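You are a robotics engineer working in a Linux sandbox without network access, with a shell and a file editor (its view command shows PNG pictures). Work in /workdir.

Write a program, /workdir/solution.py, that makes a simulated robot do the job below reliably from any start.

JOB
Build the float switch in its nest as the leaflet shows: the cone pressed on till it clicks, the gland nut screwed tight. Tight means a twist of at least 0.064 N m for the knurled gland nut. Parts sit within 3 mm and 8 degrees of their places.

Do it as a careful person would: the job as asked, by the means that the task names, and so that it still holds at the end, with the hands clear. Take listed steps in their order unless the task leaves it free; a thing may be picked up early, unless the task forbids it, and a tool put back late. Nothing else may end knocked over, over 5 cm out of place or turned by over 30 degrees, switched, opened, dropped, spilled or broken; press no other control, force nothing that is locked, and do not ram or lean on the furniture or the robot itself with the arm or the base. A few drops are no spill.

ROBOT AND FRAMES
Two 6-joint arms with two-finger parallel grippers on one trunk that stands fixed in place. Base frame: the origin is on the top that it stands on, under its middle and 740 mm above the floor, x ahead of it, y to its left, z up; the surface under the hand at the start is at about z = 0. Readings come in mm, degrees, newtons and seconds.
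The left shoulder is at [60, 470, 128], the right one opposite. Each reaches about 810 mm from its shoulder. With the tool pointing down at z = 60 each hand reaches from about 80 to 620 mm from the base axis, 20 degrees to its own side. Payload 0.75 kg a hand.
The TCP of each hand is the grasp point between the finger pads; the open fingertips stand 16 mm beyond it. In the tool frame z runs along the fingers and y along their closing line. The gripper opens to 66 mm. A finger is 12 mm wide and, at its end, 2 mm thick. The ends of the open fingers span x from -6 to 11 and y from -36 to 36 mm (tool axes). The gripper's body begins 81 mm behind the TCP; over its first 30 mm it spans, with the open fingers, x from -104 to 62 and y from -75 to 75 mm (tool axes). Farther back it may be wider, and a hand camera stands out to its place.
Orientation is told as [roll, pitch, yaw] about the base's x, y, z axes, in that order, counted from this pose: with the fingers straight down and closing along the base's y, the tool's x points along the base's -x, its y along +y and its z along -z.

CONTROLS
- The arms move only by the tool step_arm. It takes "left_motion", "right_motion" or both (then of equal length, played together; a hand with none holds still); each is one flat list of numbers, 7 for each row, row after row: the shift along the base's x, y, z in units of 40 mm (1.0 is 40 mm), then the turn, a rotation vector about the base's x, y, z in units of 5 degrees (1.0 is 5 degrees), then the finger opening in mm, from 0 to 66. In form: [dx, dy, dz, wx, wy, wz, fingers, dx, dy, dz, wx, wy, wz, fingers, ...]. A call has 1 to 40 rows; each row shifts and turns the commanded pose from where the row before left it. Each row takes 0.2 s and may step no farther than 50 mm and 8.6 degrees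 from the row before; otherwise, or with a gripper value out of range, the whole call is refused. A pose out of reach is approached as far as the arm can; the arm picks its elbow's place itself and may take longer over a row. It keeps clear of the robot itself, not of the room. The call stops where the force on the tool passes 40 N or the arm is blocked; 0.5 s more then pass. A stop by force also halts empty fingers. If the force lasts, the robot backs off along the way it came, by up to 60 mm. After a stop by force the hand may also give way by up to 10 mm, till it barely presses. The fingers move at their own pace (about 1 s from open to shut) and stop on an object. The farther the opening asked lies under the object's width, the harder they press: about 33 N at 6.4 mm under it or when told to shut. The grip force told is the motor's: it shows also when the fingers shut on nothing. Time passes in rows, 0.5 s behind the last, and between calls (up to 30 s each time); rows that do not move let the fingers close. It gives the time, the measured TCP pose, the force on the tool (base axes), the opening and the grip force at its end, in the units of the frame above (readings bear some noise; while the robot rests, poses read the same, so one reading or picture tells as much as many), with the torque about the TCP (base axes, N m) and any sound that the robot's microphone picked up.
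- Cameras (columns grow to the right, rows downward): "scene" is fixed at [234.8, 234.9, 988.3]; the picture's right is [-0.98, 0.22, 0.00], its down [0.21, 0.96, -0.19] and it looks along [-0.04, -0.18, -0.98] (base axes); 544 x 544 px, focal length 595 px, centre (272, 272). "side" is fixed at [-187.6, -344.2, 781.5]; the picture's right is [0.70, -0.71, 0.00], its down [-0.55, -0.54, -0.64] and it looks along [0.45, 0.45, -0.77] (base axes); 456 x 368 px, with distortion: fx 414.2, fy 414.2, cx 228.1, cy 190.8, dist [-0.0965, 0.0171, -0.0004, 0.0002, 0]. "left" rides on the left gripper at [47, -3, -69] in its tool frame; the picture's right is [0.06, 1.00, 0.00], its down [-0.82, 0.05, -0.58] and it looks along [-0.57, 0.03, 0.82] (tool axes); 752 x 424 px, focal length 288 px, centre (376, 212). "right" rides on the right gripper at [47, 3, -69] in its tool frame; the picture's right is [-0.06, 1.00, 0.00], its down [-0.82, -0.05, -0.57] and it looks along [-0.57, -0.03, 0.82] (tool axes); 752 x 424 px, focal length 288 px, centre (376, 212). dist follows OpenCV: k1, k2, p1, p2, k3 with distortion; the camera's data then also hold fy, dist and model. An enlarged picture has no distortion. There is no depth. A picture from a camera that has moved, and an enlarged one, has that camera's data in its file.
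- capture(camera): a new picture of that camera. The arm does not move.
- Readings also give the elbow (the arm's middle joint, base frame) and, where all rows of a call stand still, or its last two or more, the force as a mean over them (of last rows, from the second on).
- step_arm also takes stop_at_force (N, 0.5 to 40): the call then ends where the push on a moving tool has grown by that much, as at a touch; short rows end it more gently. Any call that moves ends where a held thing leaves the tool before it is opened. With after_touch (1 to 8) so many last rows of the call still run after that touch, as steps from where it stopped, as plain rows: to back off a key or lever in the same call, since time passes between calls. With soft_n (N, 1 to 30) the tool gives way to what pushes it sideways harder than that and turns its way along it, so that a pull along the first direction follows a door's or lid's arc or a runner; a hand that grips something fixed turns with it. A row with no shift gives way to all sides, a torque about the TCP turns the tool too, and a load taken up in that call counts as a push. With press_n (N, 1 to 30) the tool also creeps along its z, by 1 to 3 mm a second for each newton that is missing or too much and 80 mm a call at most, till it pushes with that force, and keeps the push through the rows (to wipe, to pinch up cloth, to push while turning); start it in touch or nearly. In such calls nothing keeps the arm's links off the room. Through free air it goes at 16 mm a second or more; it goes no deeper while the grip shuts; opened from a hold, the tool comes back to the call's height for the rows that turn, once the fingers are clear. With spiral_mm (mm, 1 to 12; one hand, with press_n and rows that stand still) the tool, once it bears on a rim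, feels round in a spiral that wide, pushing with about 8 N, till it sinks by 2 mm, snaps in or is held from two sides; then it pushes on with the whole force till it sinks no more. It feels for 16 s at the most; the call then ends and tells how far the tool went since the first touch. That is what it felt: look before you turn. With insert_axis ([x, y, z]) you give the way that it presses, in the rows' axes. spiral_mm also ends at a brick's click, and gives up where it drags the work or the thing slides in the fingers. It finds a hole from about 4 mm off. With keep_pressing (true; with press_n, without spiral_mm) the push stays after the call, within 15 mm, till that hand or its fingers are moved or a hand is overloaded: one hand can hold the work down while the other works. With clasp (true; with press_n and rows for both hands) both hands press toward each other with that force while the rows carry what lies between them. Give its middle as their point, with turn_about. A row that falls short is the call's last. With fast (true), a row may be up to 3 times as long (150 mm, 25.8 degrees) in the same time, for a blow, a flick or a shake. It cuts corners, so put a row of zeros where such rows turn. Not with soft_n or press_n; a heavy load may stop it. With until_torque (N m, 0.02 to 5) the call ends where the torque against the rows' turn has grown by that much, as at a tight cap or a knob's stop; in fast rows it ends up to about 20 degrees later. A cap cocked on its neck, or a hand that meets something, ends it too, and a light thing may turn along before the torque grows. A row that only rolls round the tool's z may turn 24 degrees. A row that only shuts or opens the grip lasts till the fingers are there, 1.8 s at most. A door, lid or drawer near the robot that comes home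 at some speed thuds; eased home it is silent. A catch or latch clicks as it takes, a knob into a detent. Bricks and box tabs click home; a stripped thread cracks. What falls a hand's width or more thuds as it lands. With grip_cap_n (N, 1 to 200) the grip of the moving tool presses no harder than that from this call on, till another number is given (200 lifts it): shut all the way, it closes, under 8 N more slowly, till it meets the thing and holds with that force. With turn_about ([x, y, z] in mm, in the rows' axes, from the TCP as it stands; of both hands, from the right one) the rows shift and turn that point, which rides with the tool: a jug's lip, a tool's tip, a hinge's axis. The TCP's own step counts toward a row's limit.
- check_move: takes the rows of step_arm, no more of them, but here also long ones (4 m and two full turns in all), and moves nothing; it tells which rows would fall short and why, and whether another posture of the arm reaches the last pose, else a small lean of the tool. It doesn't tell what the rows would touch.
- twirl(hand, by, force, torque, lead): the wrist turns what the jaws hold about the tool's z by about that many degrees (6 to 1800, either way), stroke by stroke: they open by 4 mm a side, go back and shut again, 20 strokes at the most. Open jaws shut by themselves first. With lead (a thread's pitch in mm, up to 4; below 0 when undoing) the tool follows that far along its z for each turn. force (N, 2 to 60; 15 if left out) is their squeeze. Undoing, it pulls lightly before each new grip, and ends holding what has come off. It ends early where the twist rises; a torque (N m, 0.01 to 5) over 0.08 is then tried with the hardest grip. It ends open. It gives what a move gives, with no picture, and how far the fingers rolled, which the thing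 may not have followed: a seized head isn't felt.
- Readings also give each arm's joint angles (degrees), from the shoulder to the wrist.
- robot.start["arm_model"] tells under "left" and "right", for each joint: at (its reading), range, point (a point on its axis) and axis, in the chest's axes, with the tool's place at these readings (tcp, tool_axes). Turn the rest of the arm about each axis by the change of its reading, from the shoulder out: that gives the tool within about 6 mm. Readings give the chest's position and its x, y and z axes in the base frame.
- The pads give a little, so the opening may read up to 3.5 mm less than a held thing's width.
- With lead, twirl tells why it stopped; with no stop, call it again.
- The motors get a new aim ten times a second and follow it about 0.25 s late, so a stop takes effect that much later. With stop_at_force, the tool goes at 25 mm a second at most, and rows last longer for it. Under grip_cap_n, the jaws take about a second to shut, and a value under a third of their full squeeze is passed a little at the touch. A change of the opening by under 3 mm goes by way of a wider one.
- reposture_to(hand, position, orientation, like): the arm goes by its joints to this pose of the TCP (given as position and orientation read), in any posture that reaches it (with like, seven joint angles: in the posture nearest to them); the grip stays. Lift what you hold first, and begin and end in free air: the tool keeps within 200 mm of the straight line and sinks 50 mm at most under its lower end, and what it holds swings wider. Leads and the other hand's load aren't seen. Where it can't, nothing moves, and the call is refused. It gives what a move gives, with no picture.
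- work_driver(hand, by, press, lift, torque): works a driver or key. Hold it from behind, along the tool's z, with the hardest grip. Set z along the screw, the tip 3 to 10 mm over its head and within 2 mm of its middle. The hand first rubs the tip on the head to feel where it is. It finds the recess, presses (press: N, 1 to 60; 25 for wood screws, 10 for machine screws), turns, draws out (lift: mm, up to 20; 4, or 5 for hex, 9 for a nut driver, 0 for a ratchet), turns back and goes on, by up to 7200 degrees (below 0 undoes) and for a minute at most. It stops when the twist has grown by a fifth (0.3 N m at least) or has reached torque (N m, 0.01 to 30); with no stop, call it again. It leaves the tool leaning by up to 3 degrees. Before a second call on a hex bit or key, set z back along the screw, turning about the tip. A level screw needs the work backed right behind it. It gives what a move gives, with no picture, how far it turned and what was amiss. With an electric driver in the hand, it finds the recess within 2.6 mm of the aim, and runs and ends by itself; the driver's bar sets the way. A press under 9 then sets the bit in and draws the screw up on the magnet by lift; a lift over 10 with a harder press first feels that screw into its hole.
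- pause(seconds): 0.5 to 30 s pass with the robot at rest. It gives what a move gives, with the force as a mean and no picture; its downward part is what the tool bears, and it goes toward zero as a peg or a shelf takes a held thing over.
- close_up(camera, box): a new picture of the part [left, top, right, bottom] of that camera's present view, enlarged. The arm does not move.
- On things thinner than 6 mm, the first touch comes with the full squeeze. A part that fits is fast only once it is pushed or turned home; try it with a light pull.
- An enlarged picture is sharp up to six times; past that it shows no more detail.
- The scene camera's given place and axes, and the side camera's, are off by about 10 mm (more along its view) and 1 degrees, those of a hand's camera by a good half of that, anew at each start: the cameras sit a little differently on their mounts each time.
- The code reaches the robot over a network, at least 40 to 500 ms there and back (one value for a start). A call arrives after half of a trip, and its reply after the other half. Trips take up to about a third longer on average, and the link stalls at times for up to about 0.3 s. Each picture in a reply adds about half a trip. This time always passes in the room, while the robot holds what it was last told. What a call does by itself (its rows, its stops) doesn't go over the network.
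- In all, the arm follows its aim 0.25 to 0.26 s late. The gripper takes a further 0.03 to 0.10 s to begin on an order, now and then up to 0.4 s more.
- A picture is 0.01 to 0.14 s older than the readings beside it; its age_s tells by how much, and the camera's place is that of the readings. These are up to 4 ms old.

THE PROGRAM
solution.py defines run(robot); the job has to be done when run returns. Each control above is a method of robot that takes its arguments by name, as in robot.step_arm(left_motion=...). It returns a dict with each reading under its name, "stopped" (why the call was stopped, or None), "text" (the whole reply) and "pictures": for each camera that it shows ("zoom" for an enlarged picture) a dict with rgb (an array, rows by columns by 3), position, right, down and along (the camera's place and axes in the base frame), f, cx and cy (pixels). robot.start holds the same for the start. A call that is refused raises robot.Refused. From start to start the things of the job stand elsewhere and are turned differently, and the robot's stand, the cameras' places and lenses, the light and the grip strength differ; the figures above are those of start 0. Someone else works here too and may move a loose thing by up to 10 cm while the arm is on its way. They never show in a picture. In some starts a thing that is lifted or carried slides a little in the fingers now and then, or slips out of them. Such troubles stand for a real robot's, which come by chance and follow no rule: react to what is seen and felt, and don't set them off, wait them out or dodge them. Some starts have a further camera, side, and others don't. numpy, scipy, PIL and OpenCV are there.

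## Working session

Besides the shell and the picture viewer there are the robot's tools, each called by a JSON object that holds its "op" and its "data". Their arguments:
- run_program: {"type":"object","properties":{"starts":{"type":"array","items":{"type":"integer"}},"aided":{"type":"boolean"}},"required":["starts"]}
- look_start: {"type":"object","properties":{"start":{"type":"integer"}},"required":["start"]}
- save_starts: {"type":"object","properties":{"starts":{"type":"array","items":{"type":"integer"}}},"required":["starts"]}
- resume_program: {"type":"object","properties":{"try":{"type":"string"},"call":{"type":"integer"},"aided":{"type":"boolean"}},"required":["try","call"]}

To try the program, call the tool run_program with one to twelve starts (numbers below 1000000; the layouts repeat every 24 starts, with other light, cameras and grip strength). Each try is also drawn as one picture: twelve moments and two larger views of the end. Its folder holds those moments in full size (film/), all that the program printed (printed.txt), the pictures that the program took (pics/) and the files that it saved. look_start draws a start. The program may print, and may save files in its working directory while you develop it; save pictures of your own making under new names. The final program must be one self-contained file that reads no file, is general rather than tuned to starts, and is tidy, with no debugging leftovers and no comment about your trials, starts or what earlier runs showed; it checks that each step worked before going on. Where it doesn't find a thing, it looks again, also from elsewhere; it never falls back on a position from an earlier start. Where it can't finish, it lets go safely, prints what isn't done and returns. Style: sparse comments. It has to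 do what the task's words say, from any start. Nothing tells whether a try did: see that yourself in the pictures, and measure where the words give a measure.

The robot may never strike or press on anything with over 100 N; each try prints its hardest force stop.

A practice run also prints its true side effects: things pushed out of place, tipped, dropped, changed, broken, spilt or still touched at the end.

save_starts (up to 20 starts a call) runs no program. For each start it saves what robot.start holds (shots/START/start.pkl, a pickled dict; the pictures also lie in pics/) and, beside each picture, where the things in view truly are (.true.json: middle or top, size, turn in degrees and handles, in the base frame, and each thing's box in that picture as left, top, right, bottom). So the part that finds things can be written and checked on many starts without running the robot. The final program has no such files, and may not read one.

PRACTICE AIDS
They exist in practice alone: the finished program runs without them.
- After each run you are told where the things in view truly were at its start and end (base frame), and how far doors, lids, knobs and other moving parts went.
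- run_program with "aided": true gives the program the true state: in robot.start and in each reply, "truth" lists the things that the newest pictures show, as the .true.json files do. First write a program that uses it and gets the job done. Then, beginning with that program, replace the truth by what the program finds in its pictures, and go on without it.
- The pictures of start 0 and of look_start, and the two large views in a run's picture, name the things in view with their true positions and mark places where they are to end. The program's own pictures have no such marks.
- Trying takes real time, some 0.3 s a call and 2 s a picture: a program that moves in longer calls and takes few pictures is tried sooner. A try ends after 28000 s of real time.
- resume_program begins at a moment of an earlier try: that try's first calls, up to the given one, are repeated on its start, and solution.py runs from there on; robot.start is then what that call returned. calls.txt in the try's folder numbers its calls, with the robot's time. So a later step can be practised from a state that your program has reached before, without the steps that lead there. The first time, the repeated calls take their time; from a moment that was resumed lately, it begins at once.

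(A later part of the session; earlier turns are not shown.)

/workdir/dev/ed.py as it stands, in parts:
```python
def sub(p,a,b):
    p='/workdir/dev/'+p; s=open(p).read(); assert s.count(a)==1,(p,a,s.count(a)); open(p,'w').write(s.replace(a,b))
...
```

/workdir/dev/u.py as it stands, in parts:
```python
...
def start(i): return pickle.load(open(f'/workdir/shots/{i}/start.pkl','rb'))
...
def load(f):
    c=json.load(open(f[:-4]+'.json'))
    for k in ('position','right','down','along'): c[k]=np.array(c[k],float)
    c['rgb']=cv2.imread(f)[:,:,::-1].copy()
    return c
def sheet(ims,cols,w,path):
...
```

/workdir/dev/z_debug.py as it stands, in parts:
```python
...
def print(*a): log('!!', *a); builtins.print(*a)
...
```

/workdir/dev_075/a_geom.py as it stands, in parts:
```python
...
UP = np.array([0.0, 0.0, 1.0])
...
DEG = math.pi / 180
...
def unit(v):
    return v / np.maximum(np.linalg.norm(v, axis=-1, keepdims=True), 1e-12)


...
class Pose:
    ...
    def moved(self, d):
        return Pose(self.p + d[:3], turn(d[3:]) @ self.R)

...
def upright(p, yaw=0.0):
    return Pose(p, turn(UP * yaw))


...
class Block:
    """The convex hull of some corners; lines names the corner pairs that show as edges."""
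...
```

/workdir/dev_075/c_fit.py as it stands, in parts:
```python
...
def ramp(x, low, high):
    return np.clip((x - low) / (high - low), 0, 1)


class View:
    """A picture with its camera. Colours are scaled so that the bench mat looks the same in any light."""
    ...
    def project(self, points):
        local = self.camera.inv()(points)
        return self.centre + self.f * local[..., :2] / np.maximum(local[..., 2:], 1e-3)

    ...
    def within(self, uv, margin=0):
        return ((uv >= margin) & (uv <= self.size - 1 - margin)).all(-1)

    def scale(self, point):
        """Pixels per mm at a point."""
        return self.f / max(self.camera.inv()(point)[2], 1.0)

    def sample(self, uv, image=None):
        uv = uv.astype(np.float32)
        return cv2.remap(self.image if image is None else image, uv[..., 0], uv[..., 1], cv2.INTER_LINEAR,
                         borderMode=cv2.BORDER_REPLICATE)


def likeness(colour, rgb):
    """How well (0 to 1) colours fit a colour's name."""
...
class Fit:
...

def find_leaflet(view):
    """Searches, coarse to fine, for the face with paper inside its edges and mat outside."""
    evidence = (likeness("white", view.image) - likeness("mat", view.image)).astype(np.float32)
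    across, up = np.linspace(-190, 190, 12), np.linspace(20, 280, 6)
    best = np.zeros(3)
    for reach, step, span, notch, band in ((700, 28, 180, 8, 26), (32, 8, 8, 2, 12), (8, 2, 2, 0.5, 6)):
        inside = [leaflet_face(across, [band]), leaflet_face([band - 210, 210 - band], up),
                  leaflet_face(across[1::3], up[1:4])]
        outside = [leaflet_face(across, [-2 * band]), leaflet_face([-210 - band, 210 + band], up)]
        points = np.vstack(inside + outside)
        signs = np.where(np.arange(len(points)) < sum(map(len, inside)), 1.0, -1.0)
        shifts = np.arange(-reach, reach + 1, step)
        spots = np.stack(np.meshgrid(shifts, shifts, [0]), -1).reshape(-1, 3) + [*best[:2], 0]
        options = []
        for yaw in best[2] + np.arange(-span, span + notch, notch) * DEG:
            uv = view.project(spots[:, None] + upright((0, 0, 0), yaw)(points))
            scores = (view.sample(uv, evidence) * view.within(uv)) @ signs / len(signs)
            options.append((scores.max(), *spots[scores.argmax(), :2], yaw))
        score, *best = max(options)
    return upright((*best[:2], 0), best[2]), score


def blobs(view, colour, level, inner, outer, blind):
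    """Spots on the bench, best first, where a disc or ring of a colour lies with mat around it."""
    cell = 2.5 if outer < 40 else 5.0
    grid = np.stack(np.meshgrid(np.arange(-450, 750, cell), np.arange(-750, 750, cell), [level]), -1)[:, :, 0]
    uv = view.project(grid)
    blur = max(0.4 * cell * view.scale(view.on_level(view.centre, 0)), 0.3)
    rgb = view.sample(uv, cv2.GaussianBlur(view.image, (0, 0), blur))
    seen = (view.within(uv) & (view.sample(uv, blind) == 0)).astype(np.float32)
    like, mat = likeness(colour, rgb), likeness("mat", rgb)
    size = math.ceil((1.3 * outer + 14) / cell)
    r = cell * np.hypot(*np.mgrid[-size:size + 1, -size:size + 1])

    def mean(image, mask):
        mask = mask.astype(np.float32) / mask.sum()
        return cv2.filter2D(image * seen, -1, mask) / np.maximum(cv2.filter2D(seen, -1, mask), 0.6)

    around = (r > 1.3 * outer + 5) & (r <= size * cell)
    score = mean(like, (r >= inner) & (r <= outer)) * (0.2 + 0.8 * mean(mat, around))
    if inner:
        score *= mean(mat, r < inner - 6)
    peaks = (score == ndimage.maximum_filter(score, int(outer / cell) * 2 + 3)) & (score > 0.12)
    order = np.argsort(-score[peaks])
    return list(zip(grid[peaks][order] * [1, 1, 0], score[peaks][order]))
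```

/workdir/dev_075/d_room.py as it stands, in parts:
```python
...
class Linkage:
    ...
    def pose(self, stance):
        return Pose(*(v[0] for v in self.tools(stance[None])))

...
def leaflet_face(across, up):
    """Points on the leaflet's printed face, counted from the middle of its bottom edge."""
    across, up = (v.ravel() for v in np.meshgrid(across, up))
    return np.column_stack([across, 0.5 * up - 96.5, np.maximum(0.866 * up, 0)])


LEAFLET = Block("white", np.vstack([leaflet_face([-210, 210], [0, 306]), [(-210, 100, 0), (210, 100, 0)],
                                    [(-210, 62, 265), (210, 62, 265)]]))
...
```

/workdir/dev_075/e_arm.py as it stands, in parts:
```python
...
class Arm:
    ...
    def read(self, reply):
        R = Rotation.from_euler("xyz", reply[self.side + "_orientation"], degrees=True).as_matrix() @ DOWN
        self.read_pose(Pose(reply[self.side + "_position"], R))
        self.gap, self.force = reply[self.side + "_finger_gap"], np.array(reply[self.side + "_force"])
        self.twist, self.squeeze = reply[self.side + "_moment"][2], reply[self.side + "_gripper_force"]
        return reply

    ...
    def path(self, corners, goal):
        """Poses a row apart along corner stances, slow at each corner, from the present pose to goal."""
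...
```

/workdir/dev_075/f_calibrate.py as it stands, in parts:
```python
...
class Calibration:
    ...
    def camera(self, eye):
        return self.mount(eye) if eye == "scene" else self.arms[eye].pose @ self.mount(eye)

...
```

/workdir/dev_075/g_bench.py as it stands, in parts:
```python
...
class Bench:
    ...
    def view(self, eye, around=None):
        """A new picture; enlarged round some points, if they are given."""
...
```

```bash
cd /workdir; cat dev/lib.py dev/t31.py dev/t32.py dev/n17.py dev/u.py dev/build.py; ls runs | tail -20; ls runs/078_start470; ls shots | wc -l
```

```text
import glob,sys
sys.path.insert(0,'/workdir/dev')
from u import *
for f in sorted(glob.glob('/workdir/dev/[a-h]_*.py')): exec(compile(open(f).read(),f,'exec'))
np.set_printoptions(precision=2,suppress=True,linewidth=200)
def draw(view,things,hiders=(),im=None,col=(0,255,255),k=1,sp=5.0):
    if im is None: im=cv2.resize(np.clip(view.image[:,:,::-1],0,255).astype(np.uint8),None,fx=k,fy=k,interpolation=cv2.INTER_CUBIC)
    for i,(s,p) in enumerate(things):
        e=visible_edges(view,s,p,list(hiders)+[t for j,t in enumerate(things) if j!=i],sp)
        for u in e[1]:
            x,y=ip((u+.5)*k-.5); im[max(y,0):y+1+(k>1),max(x,0):x+1+(k>1)]=col
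    return im
import types
_mod=sys.modules['sol']=types.ModuleType('sol')
for _k,_v in list(globals().items()):
    if isinstance(_v,type): setattr(_mod,_k,_v)
class _Robot: pass
_mod._Robot=_Robot
def state(run,n): return pickle.load(open(f'/workdir/runs/{run}/state_{n}.pkl','rb'))[0]
def view_at(bench,eye,path):
    pic=load(path)
    if eye in bench.arms: bench.arms[eye].read_pose(View.told_camera(pic)@bench.calibration.told[eye].inv())
    return View(pic,bench.calibration.camera(eye),bench.gains.get(eye))
from lib import *
ims=[]
for i in (470,422,446,14):
    st=start(i); v=View(st['pictures']['scene']); pose,score=find_leaflet(v)
    T=truth(i); L=T.get('leaflet')
    print(i,'found',pose.p.round(),round(pose.yaw/DEG),round(score,2),'true',L and (L['centre'],L.get('yaw')))
    im=st['pictures']['scene']['rgb'][:,:,::-1].copy()
    q=v.project(pose(leaflet_face([-210,210],[0,306])))[[0,1,3,2]]
    cv2.polylines(im,[q.astype(np.int32)],True,(0,255,255),1); ims.append(im)
sheet(ims,4,420,'/workdir/pics/a.png')
from lib import *
ids=sorted(int(d) for d in os.listdir('/workdir/shots'))
L={}
for i in ids:
    t=truth(i).get('leaflet')
    if t: L.setdefault(i%24,[]).append((*t['centre'][:2],t['yaw']))
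for k in range(24): print(k,len(L.get(k,[])),set(L.get(k,[])))
# practice only: the opening of a job, with the leaflet's fits logged
_find = find_leaflet
def find_leaflet(view, *a):
    pose, score = _find(view, *a); k = len([f for f in os.listdir('.') if f.startswith('leaf')])
    print('leaflet', pose.p.round(), round(pose.yaw / DEG), round(score, 2), 'call', _calls[0])
    pickle.dump((view.image, view.camera.p, view.camera.R, view.f, view.centre), open(f'leaf{k}.pkl', 'wb')); return pose, score
def run(robot):
    try:
        r = _Robot(robot); r.start = pickle.load(open('/workdir/shots/470/start.pkl', 'rb'))
        job = Job(r); job.attempt(job.begin); job.bench.park(job.arm); r.capture(camera='scene')
    except Exception: log(traceback.format_exc()); builtins.print(traceback.format_exc()[-600:])
    finally: _flush()
import cv2,pickle,numpy as np,json,glob,os
def proj(c,P):
    d=np.array(P,float)-c['position']; z=d@np.array(c['along']); x=d@np.array(c['right'])/z; y=d@np.array(c['down'])/z
    if 'dist' in c:
        k=c['dist']; r2=x*x+y*y; s=1+k[0]*r2+k[1]*r2*r2; x,y=x*s,y*s
    return np.stack([c['cx']+c['f']*x,c['cy']+c['f']*y],-1)
def ip(p): return tuple(int(round(v)) for v in p)
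def start(i): return pickle.load(open(f'/workdir/shots/{i}/start.pkl','rb'))
def truth(i):
    T={}
    for f in glob.glob(f'/workdir/shots/{i}/pics/*.true.json'):
        for t in json.load(open(f))['things']: T[t['name']]=t
    return T
def load(f):
    c=json.load(open(f[:-4]+'.json'))
    for k in ('position','right','down','along'): c[k]=np.array(c[k],float)
    c['rgb']=cv2.imread(f)[:,:,::-1].copy()
    return c
def sheet(ims,cols,w,path):
    ims=[cv2.resize(i,(w,int(round(i.shape[0]*w/i.shape[1]))),interpolation=cv2.INTER_AREA if i.shape[1]>w else cv2.INTER_CUBIC) for i in ims]
    rows=[]
    for k in range(0,len(ims),cols):
        r=ims[k:k+cols]; h=max(i.shape[0] for i in r)
        r=[np.pad(i,((0,h-i.shape[0]),(0,0),(0,0))) for i in r]
        r+= [np.zeros((h,w,3),np.uint8)]*(cols-len(r))
        rows.append(np.hstack(r))
    cv2.imwrite(path,np.vstack(rows))
def last(n=0): return sorted(glob.glob('/workdir/runs/*'))[-1-n]
import glob,sys
extra=[a for a in sys.argv[1:] if a.endswith('.py')]
parts=sorted(glob.glob('/workdir/dev/[a-h]_*.py'))+['/workdir/dev/'+a for a in extra]
text='\n\n\n'.join(open(p).read().strip('\n') for p in parts)+'\n'
rest=[a for a in sys.argv[1:] if not a.endswith('.py')]
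if rest: text=text.replace('RESUME = None', f"RESUME = '/workdir/runs/{rest[0]}/state_{rest[1]}.pkl'")
open('/workdir/solution.py','w').write(text)
072_start465
072_start466
072_start467
072_start468
072_start469
074_start469
075_start470
075_start471
075_start472
075_start473
075_start474
075_start475
075_start476
075_start477
075_start478
075_start479
075_start480
075_start481
077_start470
078_start470
calls.txt
film
film.png
leaf0.pkl
leaf1.pkl
leaf2.pkl
leaf3.pkl
leaf4.pkl
log.txt
pics
printed.txt
solution.py
v001.jpg
v002.jpg
v003.jpg
v004.jpg
v005.jpg
v006.jpg
v007.jpg
v008.jpg
v009.jpg
v010.jpg
v011.jpg
v012.jpg
v013.jpg
v014.jpg
v015.jpg
v016.jpg
v017.jpg
v018.jpg
v019.jpg
v020.jpg
v021.jpg
v022.jpg
v023.jpg
v024.jpg
v025.jpg
v026.jpg
v027.jpg
v028.jpg
v029.jpg
v030.jpg
v031.jpg
v032.jpg
154
```

```bash
cd /workdir/dev; cat > t33.py <<'E'
from lib import *
import time
ims=[]
for i in range(24):
    st=start(i); v=View(st['pictures']['scene']); t=time.time(); pose,score=find_leaflet(v)
    print(i,'found',pose.p.round(),round(pose.yaw/DEG),round(score,2),round(time.time()-t,2),v.camera.p.round())
    im=st['pictures']['scene']['rgb'][:,:,::-1].copy()
    q=v.project(pose(leaflet_face([-210,210],[0,306])))[[0,1,3,2]]
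    cv2.polylines(im,[q.astype(np.int32)],True,(0,255,255),1); cv2.putText(im,str(i),(5,30),0,1,(0,0,255),2); ims.append(im)
sheet(ims[:12],4,480,'/workdir/pics/a.png');sheet(ims[12:],4,480,'/workdir/pics/b.png')
E
python3 t33.py
```

```text
0 found [ -60. -186.    0.] 134 0.73 0.81 [235. 235. 988.]
1 found [-200.  -32.    0.] 86 0.74 0.83 [ 333. -235.  995.]
2 found [354. -68.   0.] -148 0.84 0.53 [ 29. 333. 918.]
3 found [-62. 204.   0.] 46 0.55 0.81 [ 494.  -24. 1009.]
4 found [-198.  100.    0.] 94 0.7 0.62 [ 295.  290. 1006.]
5 found [-76. 220.   0.] 41 0.71 0.68 [ 227. -281.  969.]
6 found [-140.  108.    0.] 54 0.82 0.56 [ 482. -334. 1306.]
7 found [-174. -146.    0.] 97 0.84 0.81 [ 587.  -66. 1418.]
8 found [-136. -246.    0.] 138 0.76 0.66 [ 517.   72. 1083.]
9 found [406.  14.   0.] -138 0.95 0.8 [ 495. -153. 1135.]
10 found [-190.   -6.    0.] 90 0.78 0.52 [ 430. -195.  941.]
11 found [190. 288.   0.] 40 0.73 0.76 [ 300. -288. 1005.]
12 found [-182. -146.    0.] 94 0.74 0.63 [ 373. -323.  945.]
13 found [-212.   88.    0.] 83 0.73 0.77 [ 453. -360. 1259.]
14 found [408. -20.   0.] -136 0.76 0.7 [-58. 292. 943.]
15 found [-66. 190.   0.] 50 0.7 0.64 [423.  -1. 986.]
16 found [-204.   48.    0.] 88 0.6 0.77 [ 343. -220. 1091.]
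17 found [-202.  -62.    0.] 88 0.78 0.65 [398. -33. 975.]
18 found [-212.  -88.    0.] 90 0.78 0.75 [ 482.  -65. 1385.]
19 found [252. -22.   0.] -146 0.85 0.51 [ 273.  223. 1158.]
20 found [ 300. -130.    0.] -142 0.79 0.62 [ -41.  246. 1028.]
21 found [-200.  -74.    0.] 95 0.81 0.51 [ 147.  183. 1070.]
22 found [-146.  152.    0.] 43 0.78 0.73 [ 340. -352.  993.]
23 found [-180.   52.    0.] 90 0.66 0.55 [311. -76. 953.]
```

View /workdir/pics/a.png

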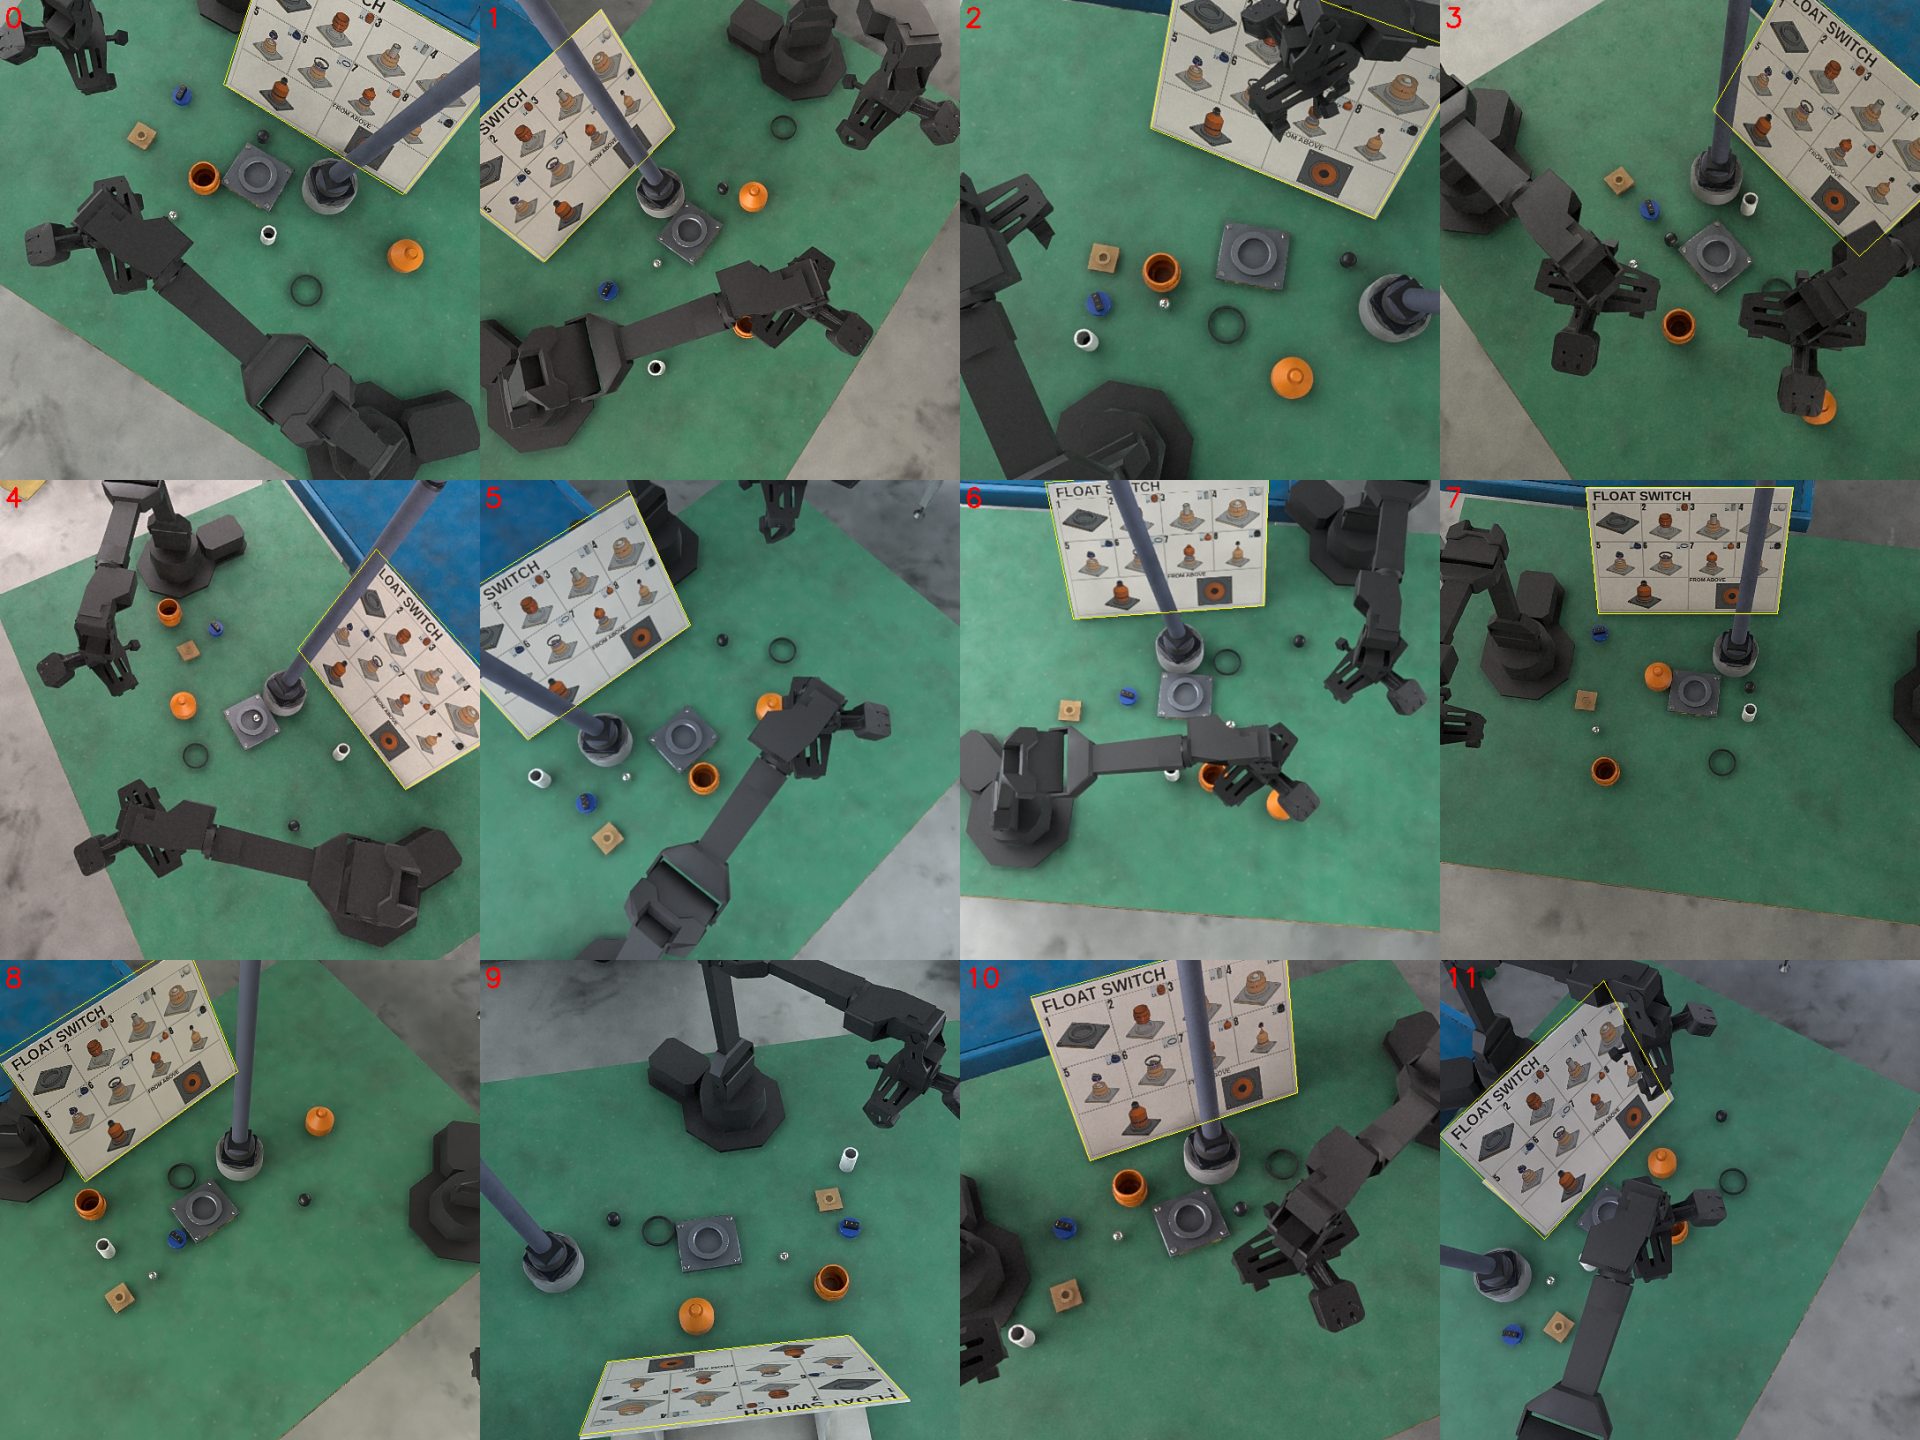

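View /workdir/pics/b.png

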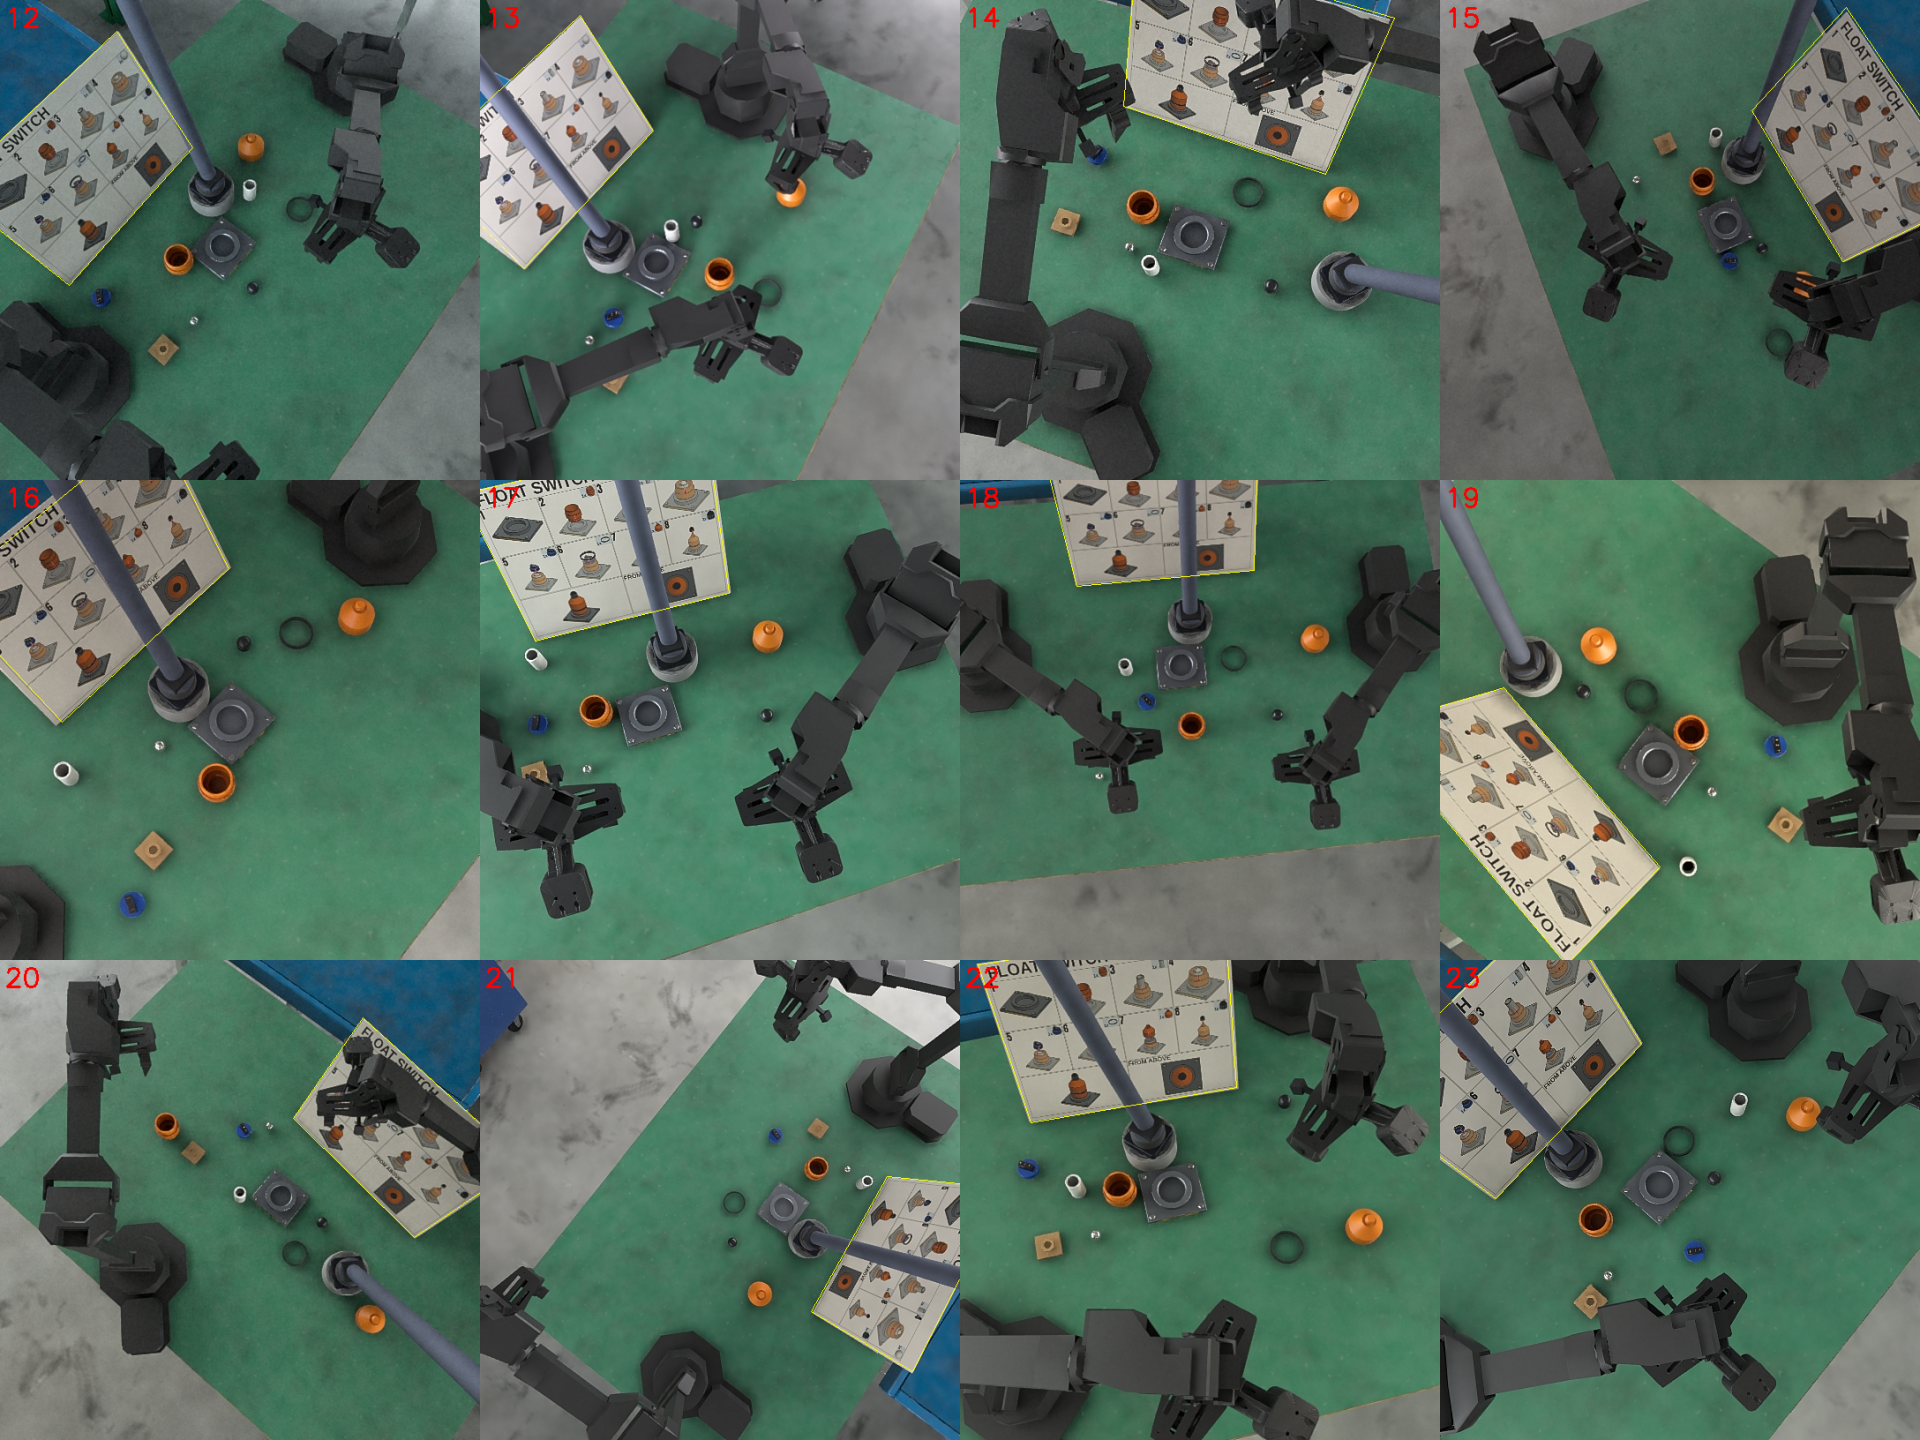

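```bash
cd /workdir/dev; cat > t34.py <<'E'
# leaflet finder over all saved starts, with disturbed cameras
from lib import *
import time,multiprocessing as mp
cv2.setNumThreads(1)
ids=sorted(int(d) for d in os.listdir('/workdir/shots') if os.path.exists(f'/workdir/shots/{d}/start.pkl'))
N=int(sys.argv[2]) if len(sys.argv)>2 else 1
def job(i):
    st=start(i); out=[]
    for k in range(N):
        v=View(st['pictures']['scene'])
        if k: v.camera=v.camera.moved(np.random.default_rng(i*10+k).normal(size=6)*[8,8,12,.012,.012,.012])
        t=time.time(); pose,score=find_leaflet(v)
        mid=pose(leaflet_face([0],[150]))[0]; n=pose.R@np.array([0,-.866,.5])
        out.append((i,k,*pose.p[:2],pose.yaw/DEG,score,unit(v.camera.p-mid)@n,time.time()-t))
    return out
if __name__=='__main__':
    with mp.Pool(2) as p: R=np.array([r for o in p.map(job,ids) for r in o])
    np.save(sys.argv[1],R)
    bad=0
    for L in range(24):
        r=R[R[:,0]%24==L]; m=np.median(r[:,2:5],0)
        d=np.hypot(*(r[:,2:4]-m[:2]).T); a=abs((r[:,4]-m[2]+180)%360-180)
        print(L,len(r),m.round(),'dmax',d.max().round(),'amax',a.max().round(),'score',r[:,5].min().round(2),'cos',r[:,6].min().round(2))
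        for q,dd,aa in zip(r,d,a):
            if dd>70 or aa>15: print('   BAD',q); bad+=1
    print('bad',bad,'of',len(R),'time',R[:,7].mean())
E
OMP_NUM_THREADS=1 OPENBLAS_NUM_THREADS=1 python3 t34.py /tmp/old.npy 3
```

```text
0 21 [ -70. -174.  134.] dmax 53.0 amax 3.0 score 0.59 cos 0.58
1 21 [-192.  -30.   85.] dmax 62.0 amax 2.0 score 0.63 cos 0.83
2 21 [ 356.  -52. -149.] dmax 60.0 amax 2.0 score 0.66 cos 0.42
3 21 [-80. 202.  47.] dmax 47.0 amax 1.0 score 0.55 cos 0.72
4 33 [-208.  108.   94.] dmax 799.0 amax 176.0 score 0.62 cos 0.73
   BAD [316.     1.   590.    62.   -90.     0.62   0.73   0.74]
   BAD [1084.      2.   -268.    174.     95.5     0.66    0.84    0.72]
5 18 [-67. 215.  41.] dmax 51.0 amax 2.0 score 0.62 cos 0.85
6 18 [-158.  109.   54.] dmax 55.0 amax 2.0 score 0.55 cos 0.64
7 15 [-178. -138.   97.] dmax 37.0 amax 2.0 score 0.65 cos 0.85
8 15 [-126. -238.  138.] dmax 64.0 amax 2.0 score 0.68 cos 0.81
9 15 [ 410.  -12. -138.] dmax 45.0 amax 2.0 score 0.75 cos 0.32
10 15 [-164.  -12.   90.] dmax 48.0 amax 2.0 score 0.67 cos 0.57
11 18 [186. 282.  38.] dmax 42.0 amax 180.0 score 0.58 cos 0.34
   BAD [1043.      0.    172.    278.   -142.5     0.77    0.34    0.94]
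   BAD [1043.      1.    162.    270.   -141.      0.74    0.35    0.66]
   BAD [1043.      2.    170.    276.   -141.5     0.76    0.36    0.66]
12 18 [-186. -136.   94.] dmax 78.0 amax 2.0 score 0.61 cos 0.82
   BAD [1044.      1.   -256.   -170.     95.      0.63    0.92    0.87]
   BAD [1044.      2.   -226.   -194.     94.      0.61    0.92    0.87]
13 21 [-192.   94.   82.] dmax 73.0 amax 2.0 score 0.58 cos 0.82
   BAD [ 469.      1.   -260.    120.     82.5     0.8     0.9     0.65]
14 30 [ 419.  -18. -136.] dmax 67.0 amax 2.0 score 0.63 cos 0.35
15 18 [-68. 191.  49.] dmax 801.0 amax 176.0 score 0.54 cos 0.71
   BAD [303.     2.   -74.   280.    50.     0.54   0.84   0.67]
   BAD [1071.      0.    524.   -348.   -135.5     0.57    0.71    0.66]
   BAD [1071.      1.    508.   -360.   -135.5     0.58    0.71    0.88]
16 18 [-201.   35.   88.] dmax 50.0 amax 2.0 score 0.6 cos 0.79
17 18 [-214.  -56.   88.] dmax 60.0 amax 2.0 score 0.65 cos 0.83
18 18 [-211.  -46.   90.] dmax 90.0 amax 2.0 score 0.65 cos 0.83
   BAD [  18.      1.   -208.   -136.     88.5     0.77    0.85    0.8 ]
19 18 [ 247.  -32. -146.] dmax 49.0 amax 2.0 score 0.73 cos 0.18
20 18 [ 301. -131. -142.] dmax 49.0 amax 180.0 score 0.58 cos 0.39
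   BAD [1052.      0.    312.   -110.     36.5     0.59    0.48    0.72]
   BAD [1052.      2.    312.   -110.     37.5     0.58    0.48    0.76]
   BAD [1076.      1.    336.   -154.     38.5     0.66    0.39    0.63]
21 18 [-203.  -69.   95.] dmax 35.0 amax 2.0 score 0.69 cos 0.75
22 18 [-146.  135.   42.] dmax 36.0 amax 2.0 score 0.69 cos 0.83
23 18 [-159.   64.   92.] dmax 80.0 amax 178.0 score 0.43 cos 0.15
   BAD [ 311.      2.   -116.     -4.    -90.      0.43    0.15    0.64]
bad 16 of 462 time 0.7491939485847176
```

```bash
cd /workdir/dev; cat > t35.py <<'E'
from lib import *
R=np.load('/tmp/old.npy'); R=R[R[:,1]==0]
acc=[];seen=[]
A,U=np.arange(-230,231,1.),np.arange(320,-21,-1.)
for r in R:
    i=int(r[0])
    if r[5]<.72 or i in (1043,): continue
    v=View(start(i)['pictures']['scene']); pose=upright((r[2],r[3],0),r[4]*DEG)
    uv=v.project(pose(leaflet_face(A,U))).reshape(len(U),len(A),2)
    acc.append(np.where(v.within(uv)[...,None],v.sample(uv),np.nan))
m=np.nanmedian(np.array(acc),0); print(len(acc))
o=likeness('orange',m)
im=np.clip(m[:,:,::-1],0,255).astype(np.uint8)
lab,n=ndimage.label(o>.3)
for k in range(1,n+1):
    ys,xs=np.nonzero(lab==k)
    if len(ys)>20: print(A[xs].mean().round(),U[ys].mean().round(),len(ys),np.ptp(xs),np.ptp(ys))
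ims=[im,cv2.cvtColor(np.uint8(o*255),cv2.COLOR_GRAY2BGR)]
for i in (1043,1052,1071,316):
    ims.append(start(i)['pictures']['scene']['rgb'][:,:,::-1].copy())
sheet(ims,3,600,'/workdir/pics/a.png')
E
python3 t35.py
```

```text
106
-10.0 263.0 91 8 11
-50.0 234.0 582 23 28
91.0 174.0 81 9 10
51.0 147.0 326 19 21
-101.0 56.0 986 28 40
101.0 47.0 1095 39 38
```

View /workdir/pics/a.png

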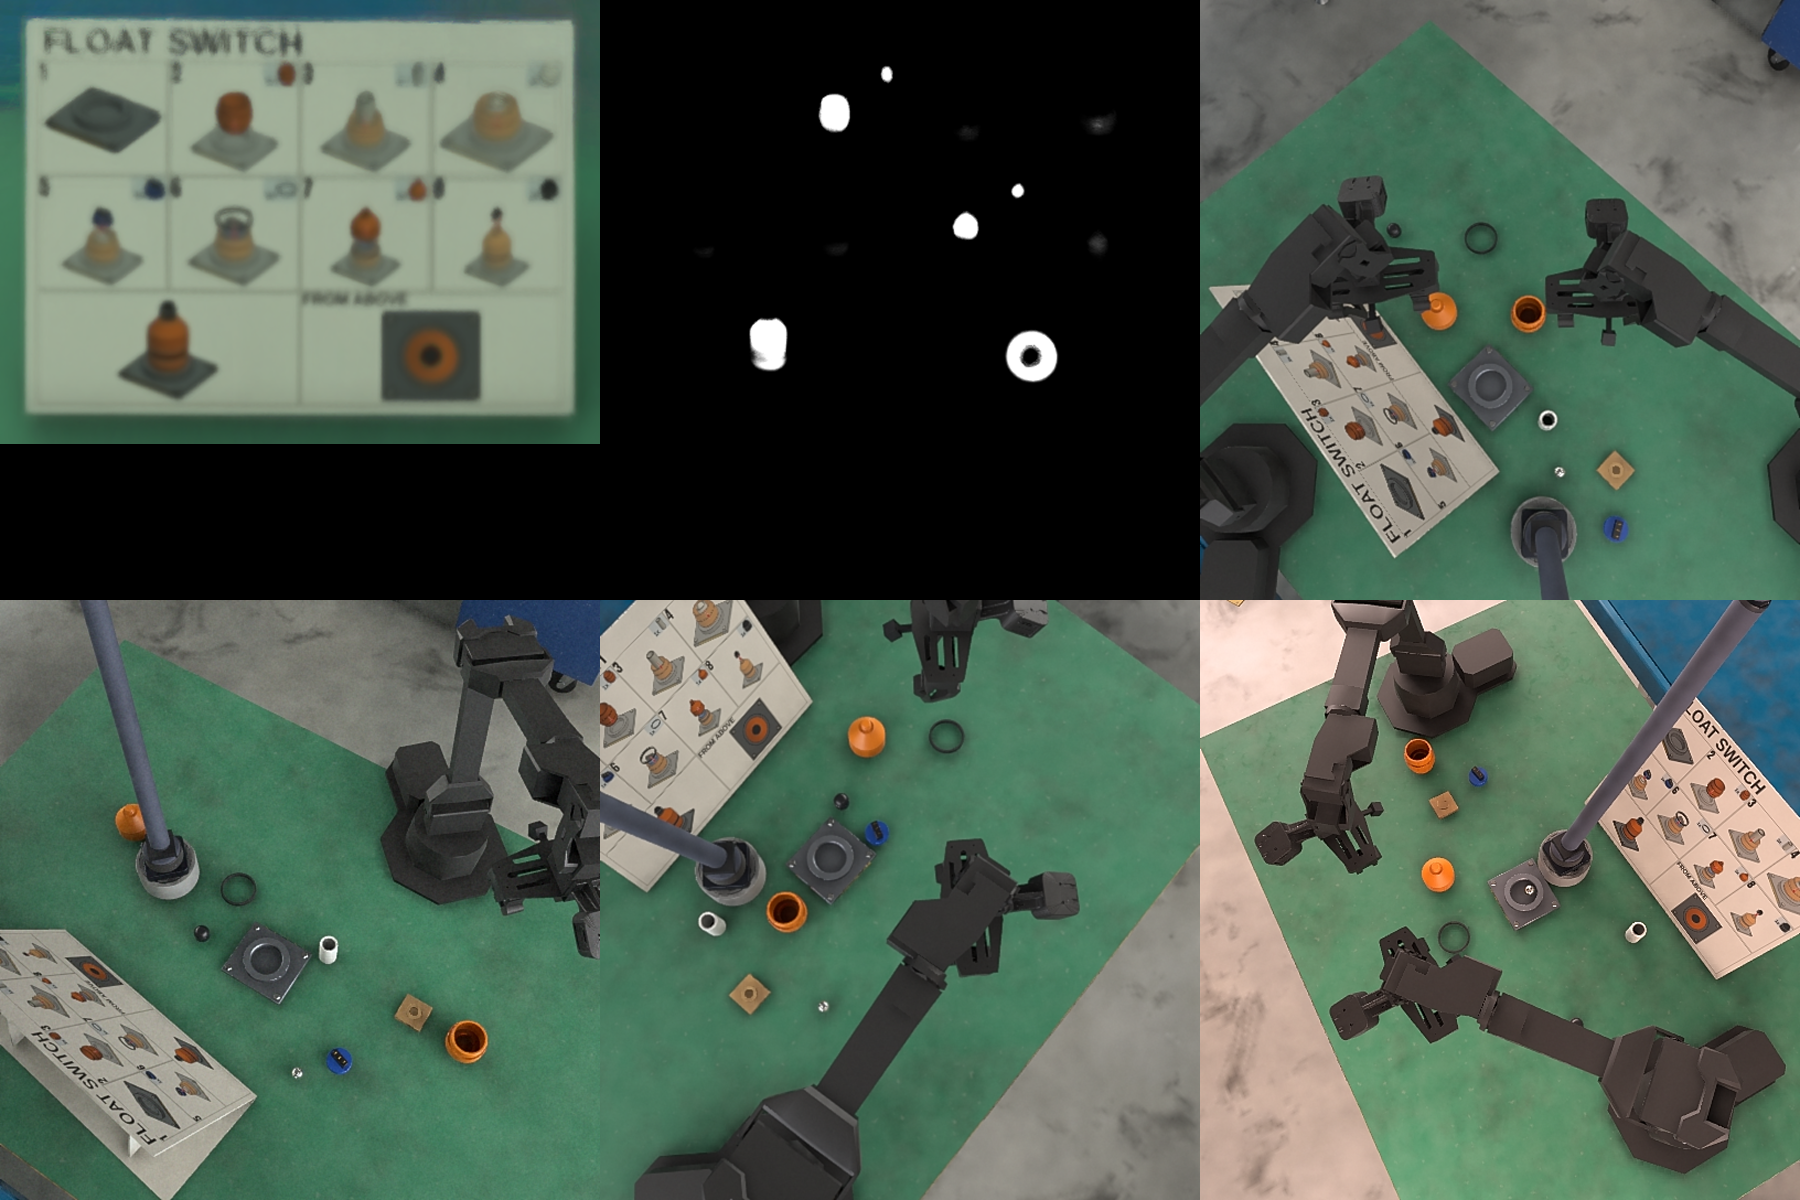

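```bash
cd /workdir/dev; cat > /tmp/e.py <<'E'
s=open('/workdir/dev/c_fit.py').read()
a=s.index('def find_leaflet'); b=s.index('def blobs')
new='''def find_leaflet(view):
    """Searches, coarse to fine, for the face with paper inside its edges, mat outside and its orange figures."""
    paper = (likeness("white", view.image) - likeness("mat", view.image)).astype(np.float32)
    from_orange = ndimage.distance_transform_edt(likeness("orange", view.image) < 0.5) / view.scale(UP * 100)
    figures = np.vstack([leaflet_face(*figure) for figure in FIGURES])
    across, up = np.linspace(-190, 190, 12), np.linspace(20, 280, 6)

    def options(around, reach, step, span, notch, band):
        inside = [leaflet_face(across, [band]), leaflet_face([band - 210, 210 - band], up),
                  leaflet_face(across[1::3], up[1:4])]
        outside = [leaflet_face(across, [-2 * band]), leaflet_face([-210 - band, 210 + band], up)]
        points = np.vstack(inside + outside)
        signs = np.where(np.arange(len(points)) < sum(map(len, inside)), 1.0, -1.0)
        shifts = np.arange(-reach, reach + 1, step)
        spots = np.stack(np.meshgrid(shifts, shifts, [0]), -1).reshape(-1, 3) + [*around[:2], 0]
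        printed = ramp(from_orange, 1.5 * band, 0.3 * band).astype(np.float32)
        for yaw in around[2] + np.arange(-span, span + notch, notch) * DEG:
            scores = 0
            for image, marks, weights in ((paper, points, signs / len(signs)), (printed, figures, np.full(4, 0.1))):
                uv = view.project(spots[:, None] + upright((0, 0, 0), yaw)(marks))
                scores += (view.sample(uv, image) * view.within(uv)) @ weights
            yield scores.max(), *spots[scores.argmax(), :2], yaw

    found = sorted(options((0, 0, 0), 700, 28, 180, 8, 26))[-12:]
    for stage in ((32, 8, 8, 2, 12), (8, 2, 2, 0.5, 6)):
        found = [max(options(option[1:], *stage)) for option in found]
    score, x, y, yaw = max(found)
    return upright((x, y, 0), yaw), score


'''
open('/workdir/dev/c_fit.py','w').write(s[:a]+new+s[b:])
exec(open('/workdir/dev/ed.py').read())
sub('/workdir/dev/d_room.py','''LEAFLET = Block(''','''FIGURES = (-50, 234), (51, 147), (-101, 56), (101, 47)  # where the face shows orange
LEAFLET = Block(''')
E
cat ed.py; python3 /tmp/e.py; OMP_NUM_THREADS=1 OPENBLAS_NUM_THREADS=1 python3 t34.py /tmp/new.npy 3
```

```text
def sub(p,a,b):
    p='/workdir/dev/'+p; s=open(p).read(); assert s.count(a)==1,(p,a,s.count(a)); open(p,'w').write(s.replace(a,b))
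def cut(p,a,b,new):
    p='/workdir/dev/'+p; s=open(p).read(); i=s.index(a); j=s.index(b,i) if b else len(s); open(p,'w').write(s[:i]+new+s[j:])Traceback (most recent call last):
  File "/tmp/e.py", line 36, in <module>
    sub('/workdir/dev/d_room.py','''LEAFLET = Block(''','''FIGURES = (-50, 234), (51, 147), (-101, 56), (101, 47)  # where the face shows orange
    ~~~^^^^^^^^^^^^^^^^^^^^^^^^^^^^^^^^^^^^^^^^^^^^^^^^^^^^^^^^^^^^^^^^^^^^^^^^^^^^^^^^^^^^^^^^^^^^^^^^^^^^^^^^^^^^^^^^^^^^^^^^^^^^^^^^^^^^^^^^^
    LEAFLET = Block(''')
    ^^^^^^^^^^^^^^^^^^^^
  File "<string>", line 2, in sub
FileNotFoundError: [Errno 2] No such file or directory: '/workdir/dev//workdir/dev/d_room.py'
multiprocessing.pool.RemoteTraceback: 
"""
Traceback (most recent call last):
  File "/workdir/dev/t34.py", line 12, in job
    t=time.time(); pose,score=find_leaflet(v)
                              ~~~~~~~~~~~~^^^
  File "/workdir/dev/c_fit.py", line 228, in find_leaflet
    figures = np.vstack([leaflet_face(*figure) for figure in FIGURES])
                                                             ^^^^^^^
NameError: name 'FIGURES' is not defined
"""

The above exception was the direct cause of the following exception:

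Traceback (most recent call last):
  File "/workdir/dev/t34.py", line 17, in <module>
    with mp.Pool(2) as p: R=np.array([r for o in p.map(job,ids) for r in o])
                                                 ~~~~~^^^^^^^^^
NameError: name 'FIGURES' is not defined
```

```bash
cd /workdir/dev; python3 - <<'E'
exec(open('/workdir/dev/ed.py').read())
sub('d_room.py','''LEAFLET = Block(''','''FIGURES = (-50, 234), (51, 147), (-101, 56), (101, 47)  # where the face shows orange
LEAFLET = Block(''')
E
OMP_NUM_THREADS=1 OPENBLAS_NUM_THREADS=1 python3 t34.py /tmp/new.npy 3
```

```text
0 21 [ -68. -176.  134.] dmax 51.0 amax 3.0 score 0.81 cos 0.58
1 21 [-192.  -30.   85.] dmax 62.0 amax 2.0 score 0.94 cos 0.84
2 21 [ 356.  -54. -149.] dmax 58.0 amax 2.0 score 1.05 cos 0.42
3 21 [-82. 202.  48.] dmax 52.0 amax 2.0 score 0.96 cos 0.72
4 33 [-210.  106.   94.] dmax 88.0 amax 2.0 score 0.93 cos 0.83
   BAD [1084.      2.   -268.    172.     95.5     0.94    0.84    1.  ]
5 18 [-67. 219.  41.] dmax 47.0 amax 3.0 score 0.92 cos 0.85
6 18 [-160.  107.   54.] dmax 53.0 amax 2.0 score 0.84 cos 0.64
7 15 [-180. -140.   98.] dmax 36.0 amax 2.0 score 0.99 cos 0.85
8 15 [-126. -238.  139.] dmax 65.0 amax 2.0 score 1.06 cos 0.82
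9 15 [ 412.  -12. -138.] dmax 46.0 amax 1.0 score 1.15 cos 0.32
10 15 [-164.  -10.   90.] dmax 50.0 amax 2.0 score 1.02 cos 0.57
11 18 [185. 281.  39.] dmax 41.0 amax 3.0 score 0.79 cos 0.56
12 18 [-187. -139.   94.] dmax 72.0 amax 2.0 score 1.0 cos 0.82
   BAD [1044.      1.   -254.   -164.     93.5     1.      0.92    1.11]
13 21 [-192.   94.   83.] dmax 74.0 amax 2.0 score 0.95 cos 0.82
   BAD [ 469.      1.   -260.    122.     83.      0.97    0.9     0.82]
14 30 [ 419.  -19. -136.] dmax 67.0 amax 2.0 score 0.95 cos 0.35
15 18 [-71. 201.  49.] dmax 83.0 amax 2.0 score 0.75 cos 0.8
   BAD [303.     2.   -74.   284.    51.     0.79   0.84   0.89]
16 18 [-202.   35.   88.] dmax 52.0 amax 2.0 score 0.97 cos 0.8
17 18 [-214.  -56.   88.] dmax 52.0 amax 2.0 score 0.95 cos 0.83
18 18 [-211.  -46.   90.] dmax 90.0 amax 2.0 score 0.97 cos 0.83
   BAD [  18.      1.   -208.   -136.     90.      1.05    0.85    0.79]
19 18 [ 247.  -32. -146.] dmax 49.0 amax 2.0 score 1.11 cos 0.18
20 18 [ 289. -136. -142.] dmax 52.0 amax 2.0 score 1.05 cos 0.41
21 18 [-204.  -69.   96.] dmax 38.0 amax 2.0 score 1.04 cos 0.75
22 18 [-146.  136.   42.] dmax 37.0 amax 2.0 score 1.03 cos 0.83
23 18 [-160.   65.   92.] dmax 61.0 amax 2.0 score 0.87 cos 0.77
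bad 5 of 462 time 0.9733588736810725
```

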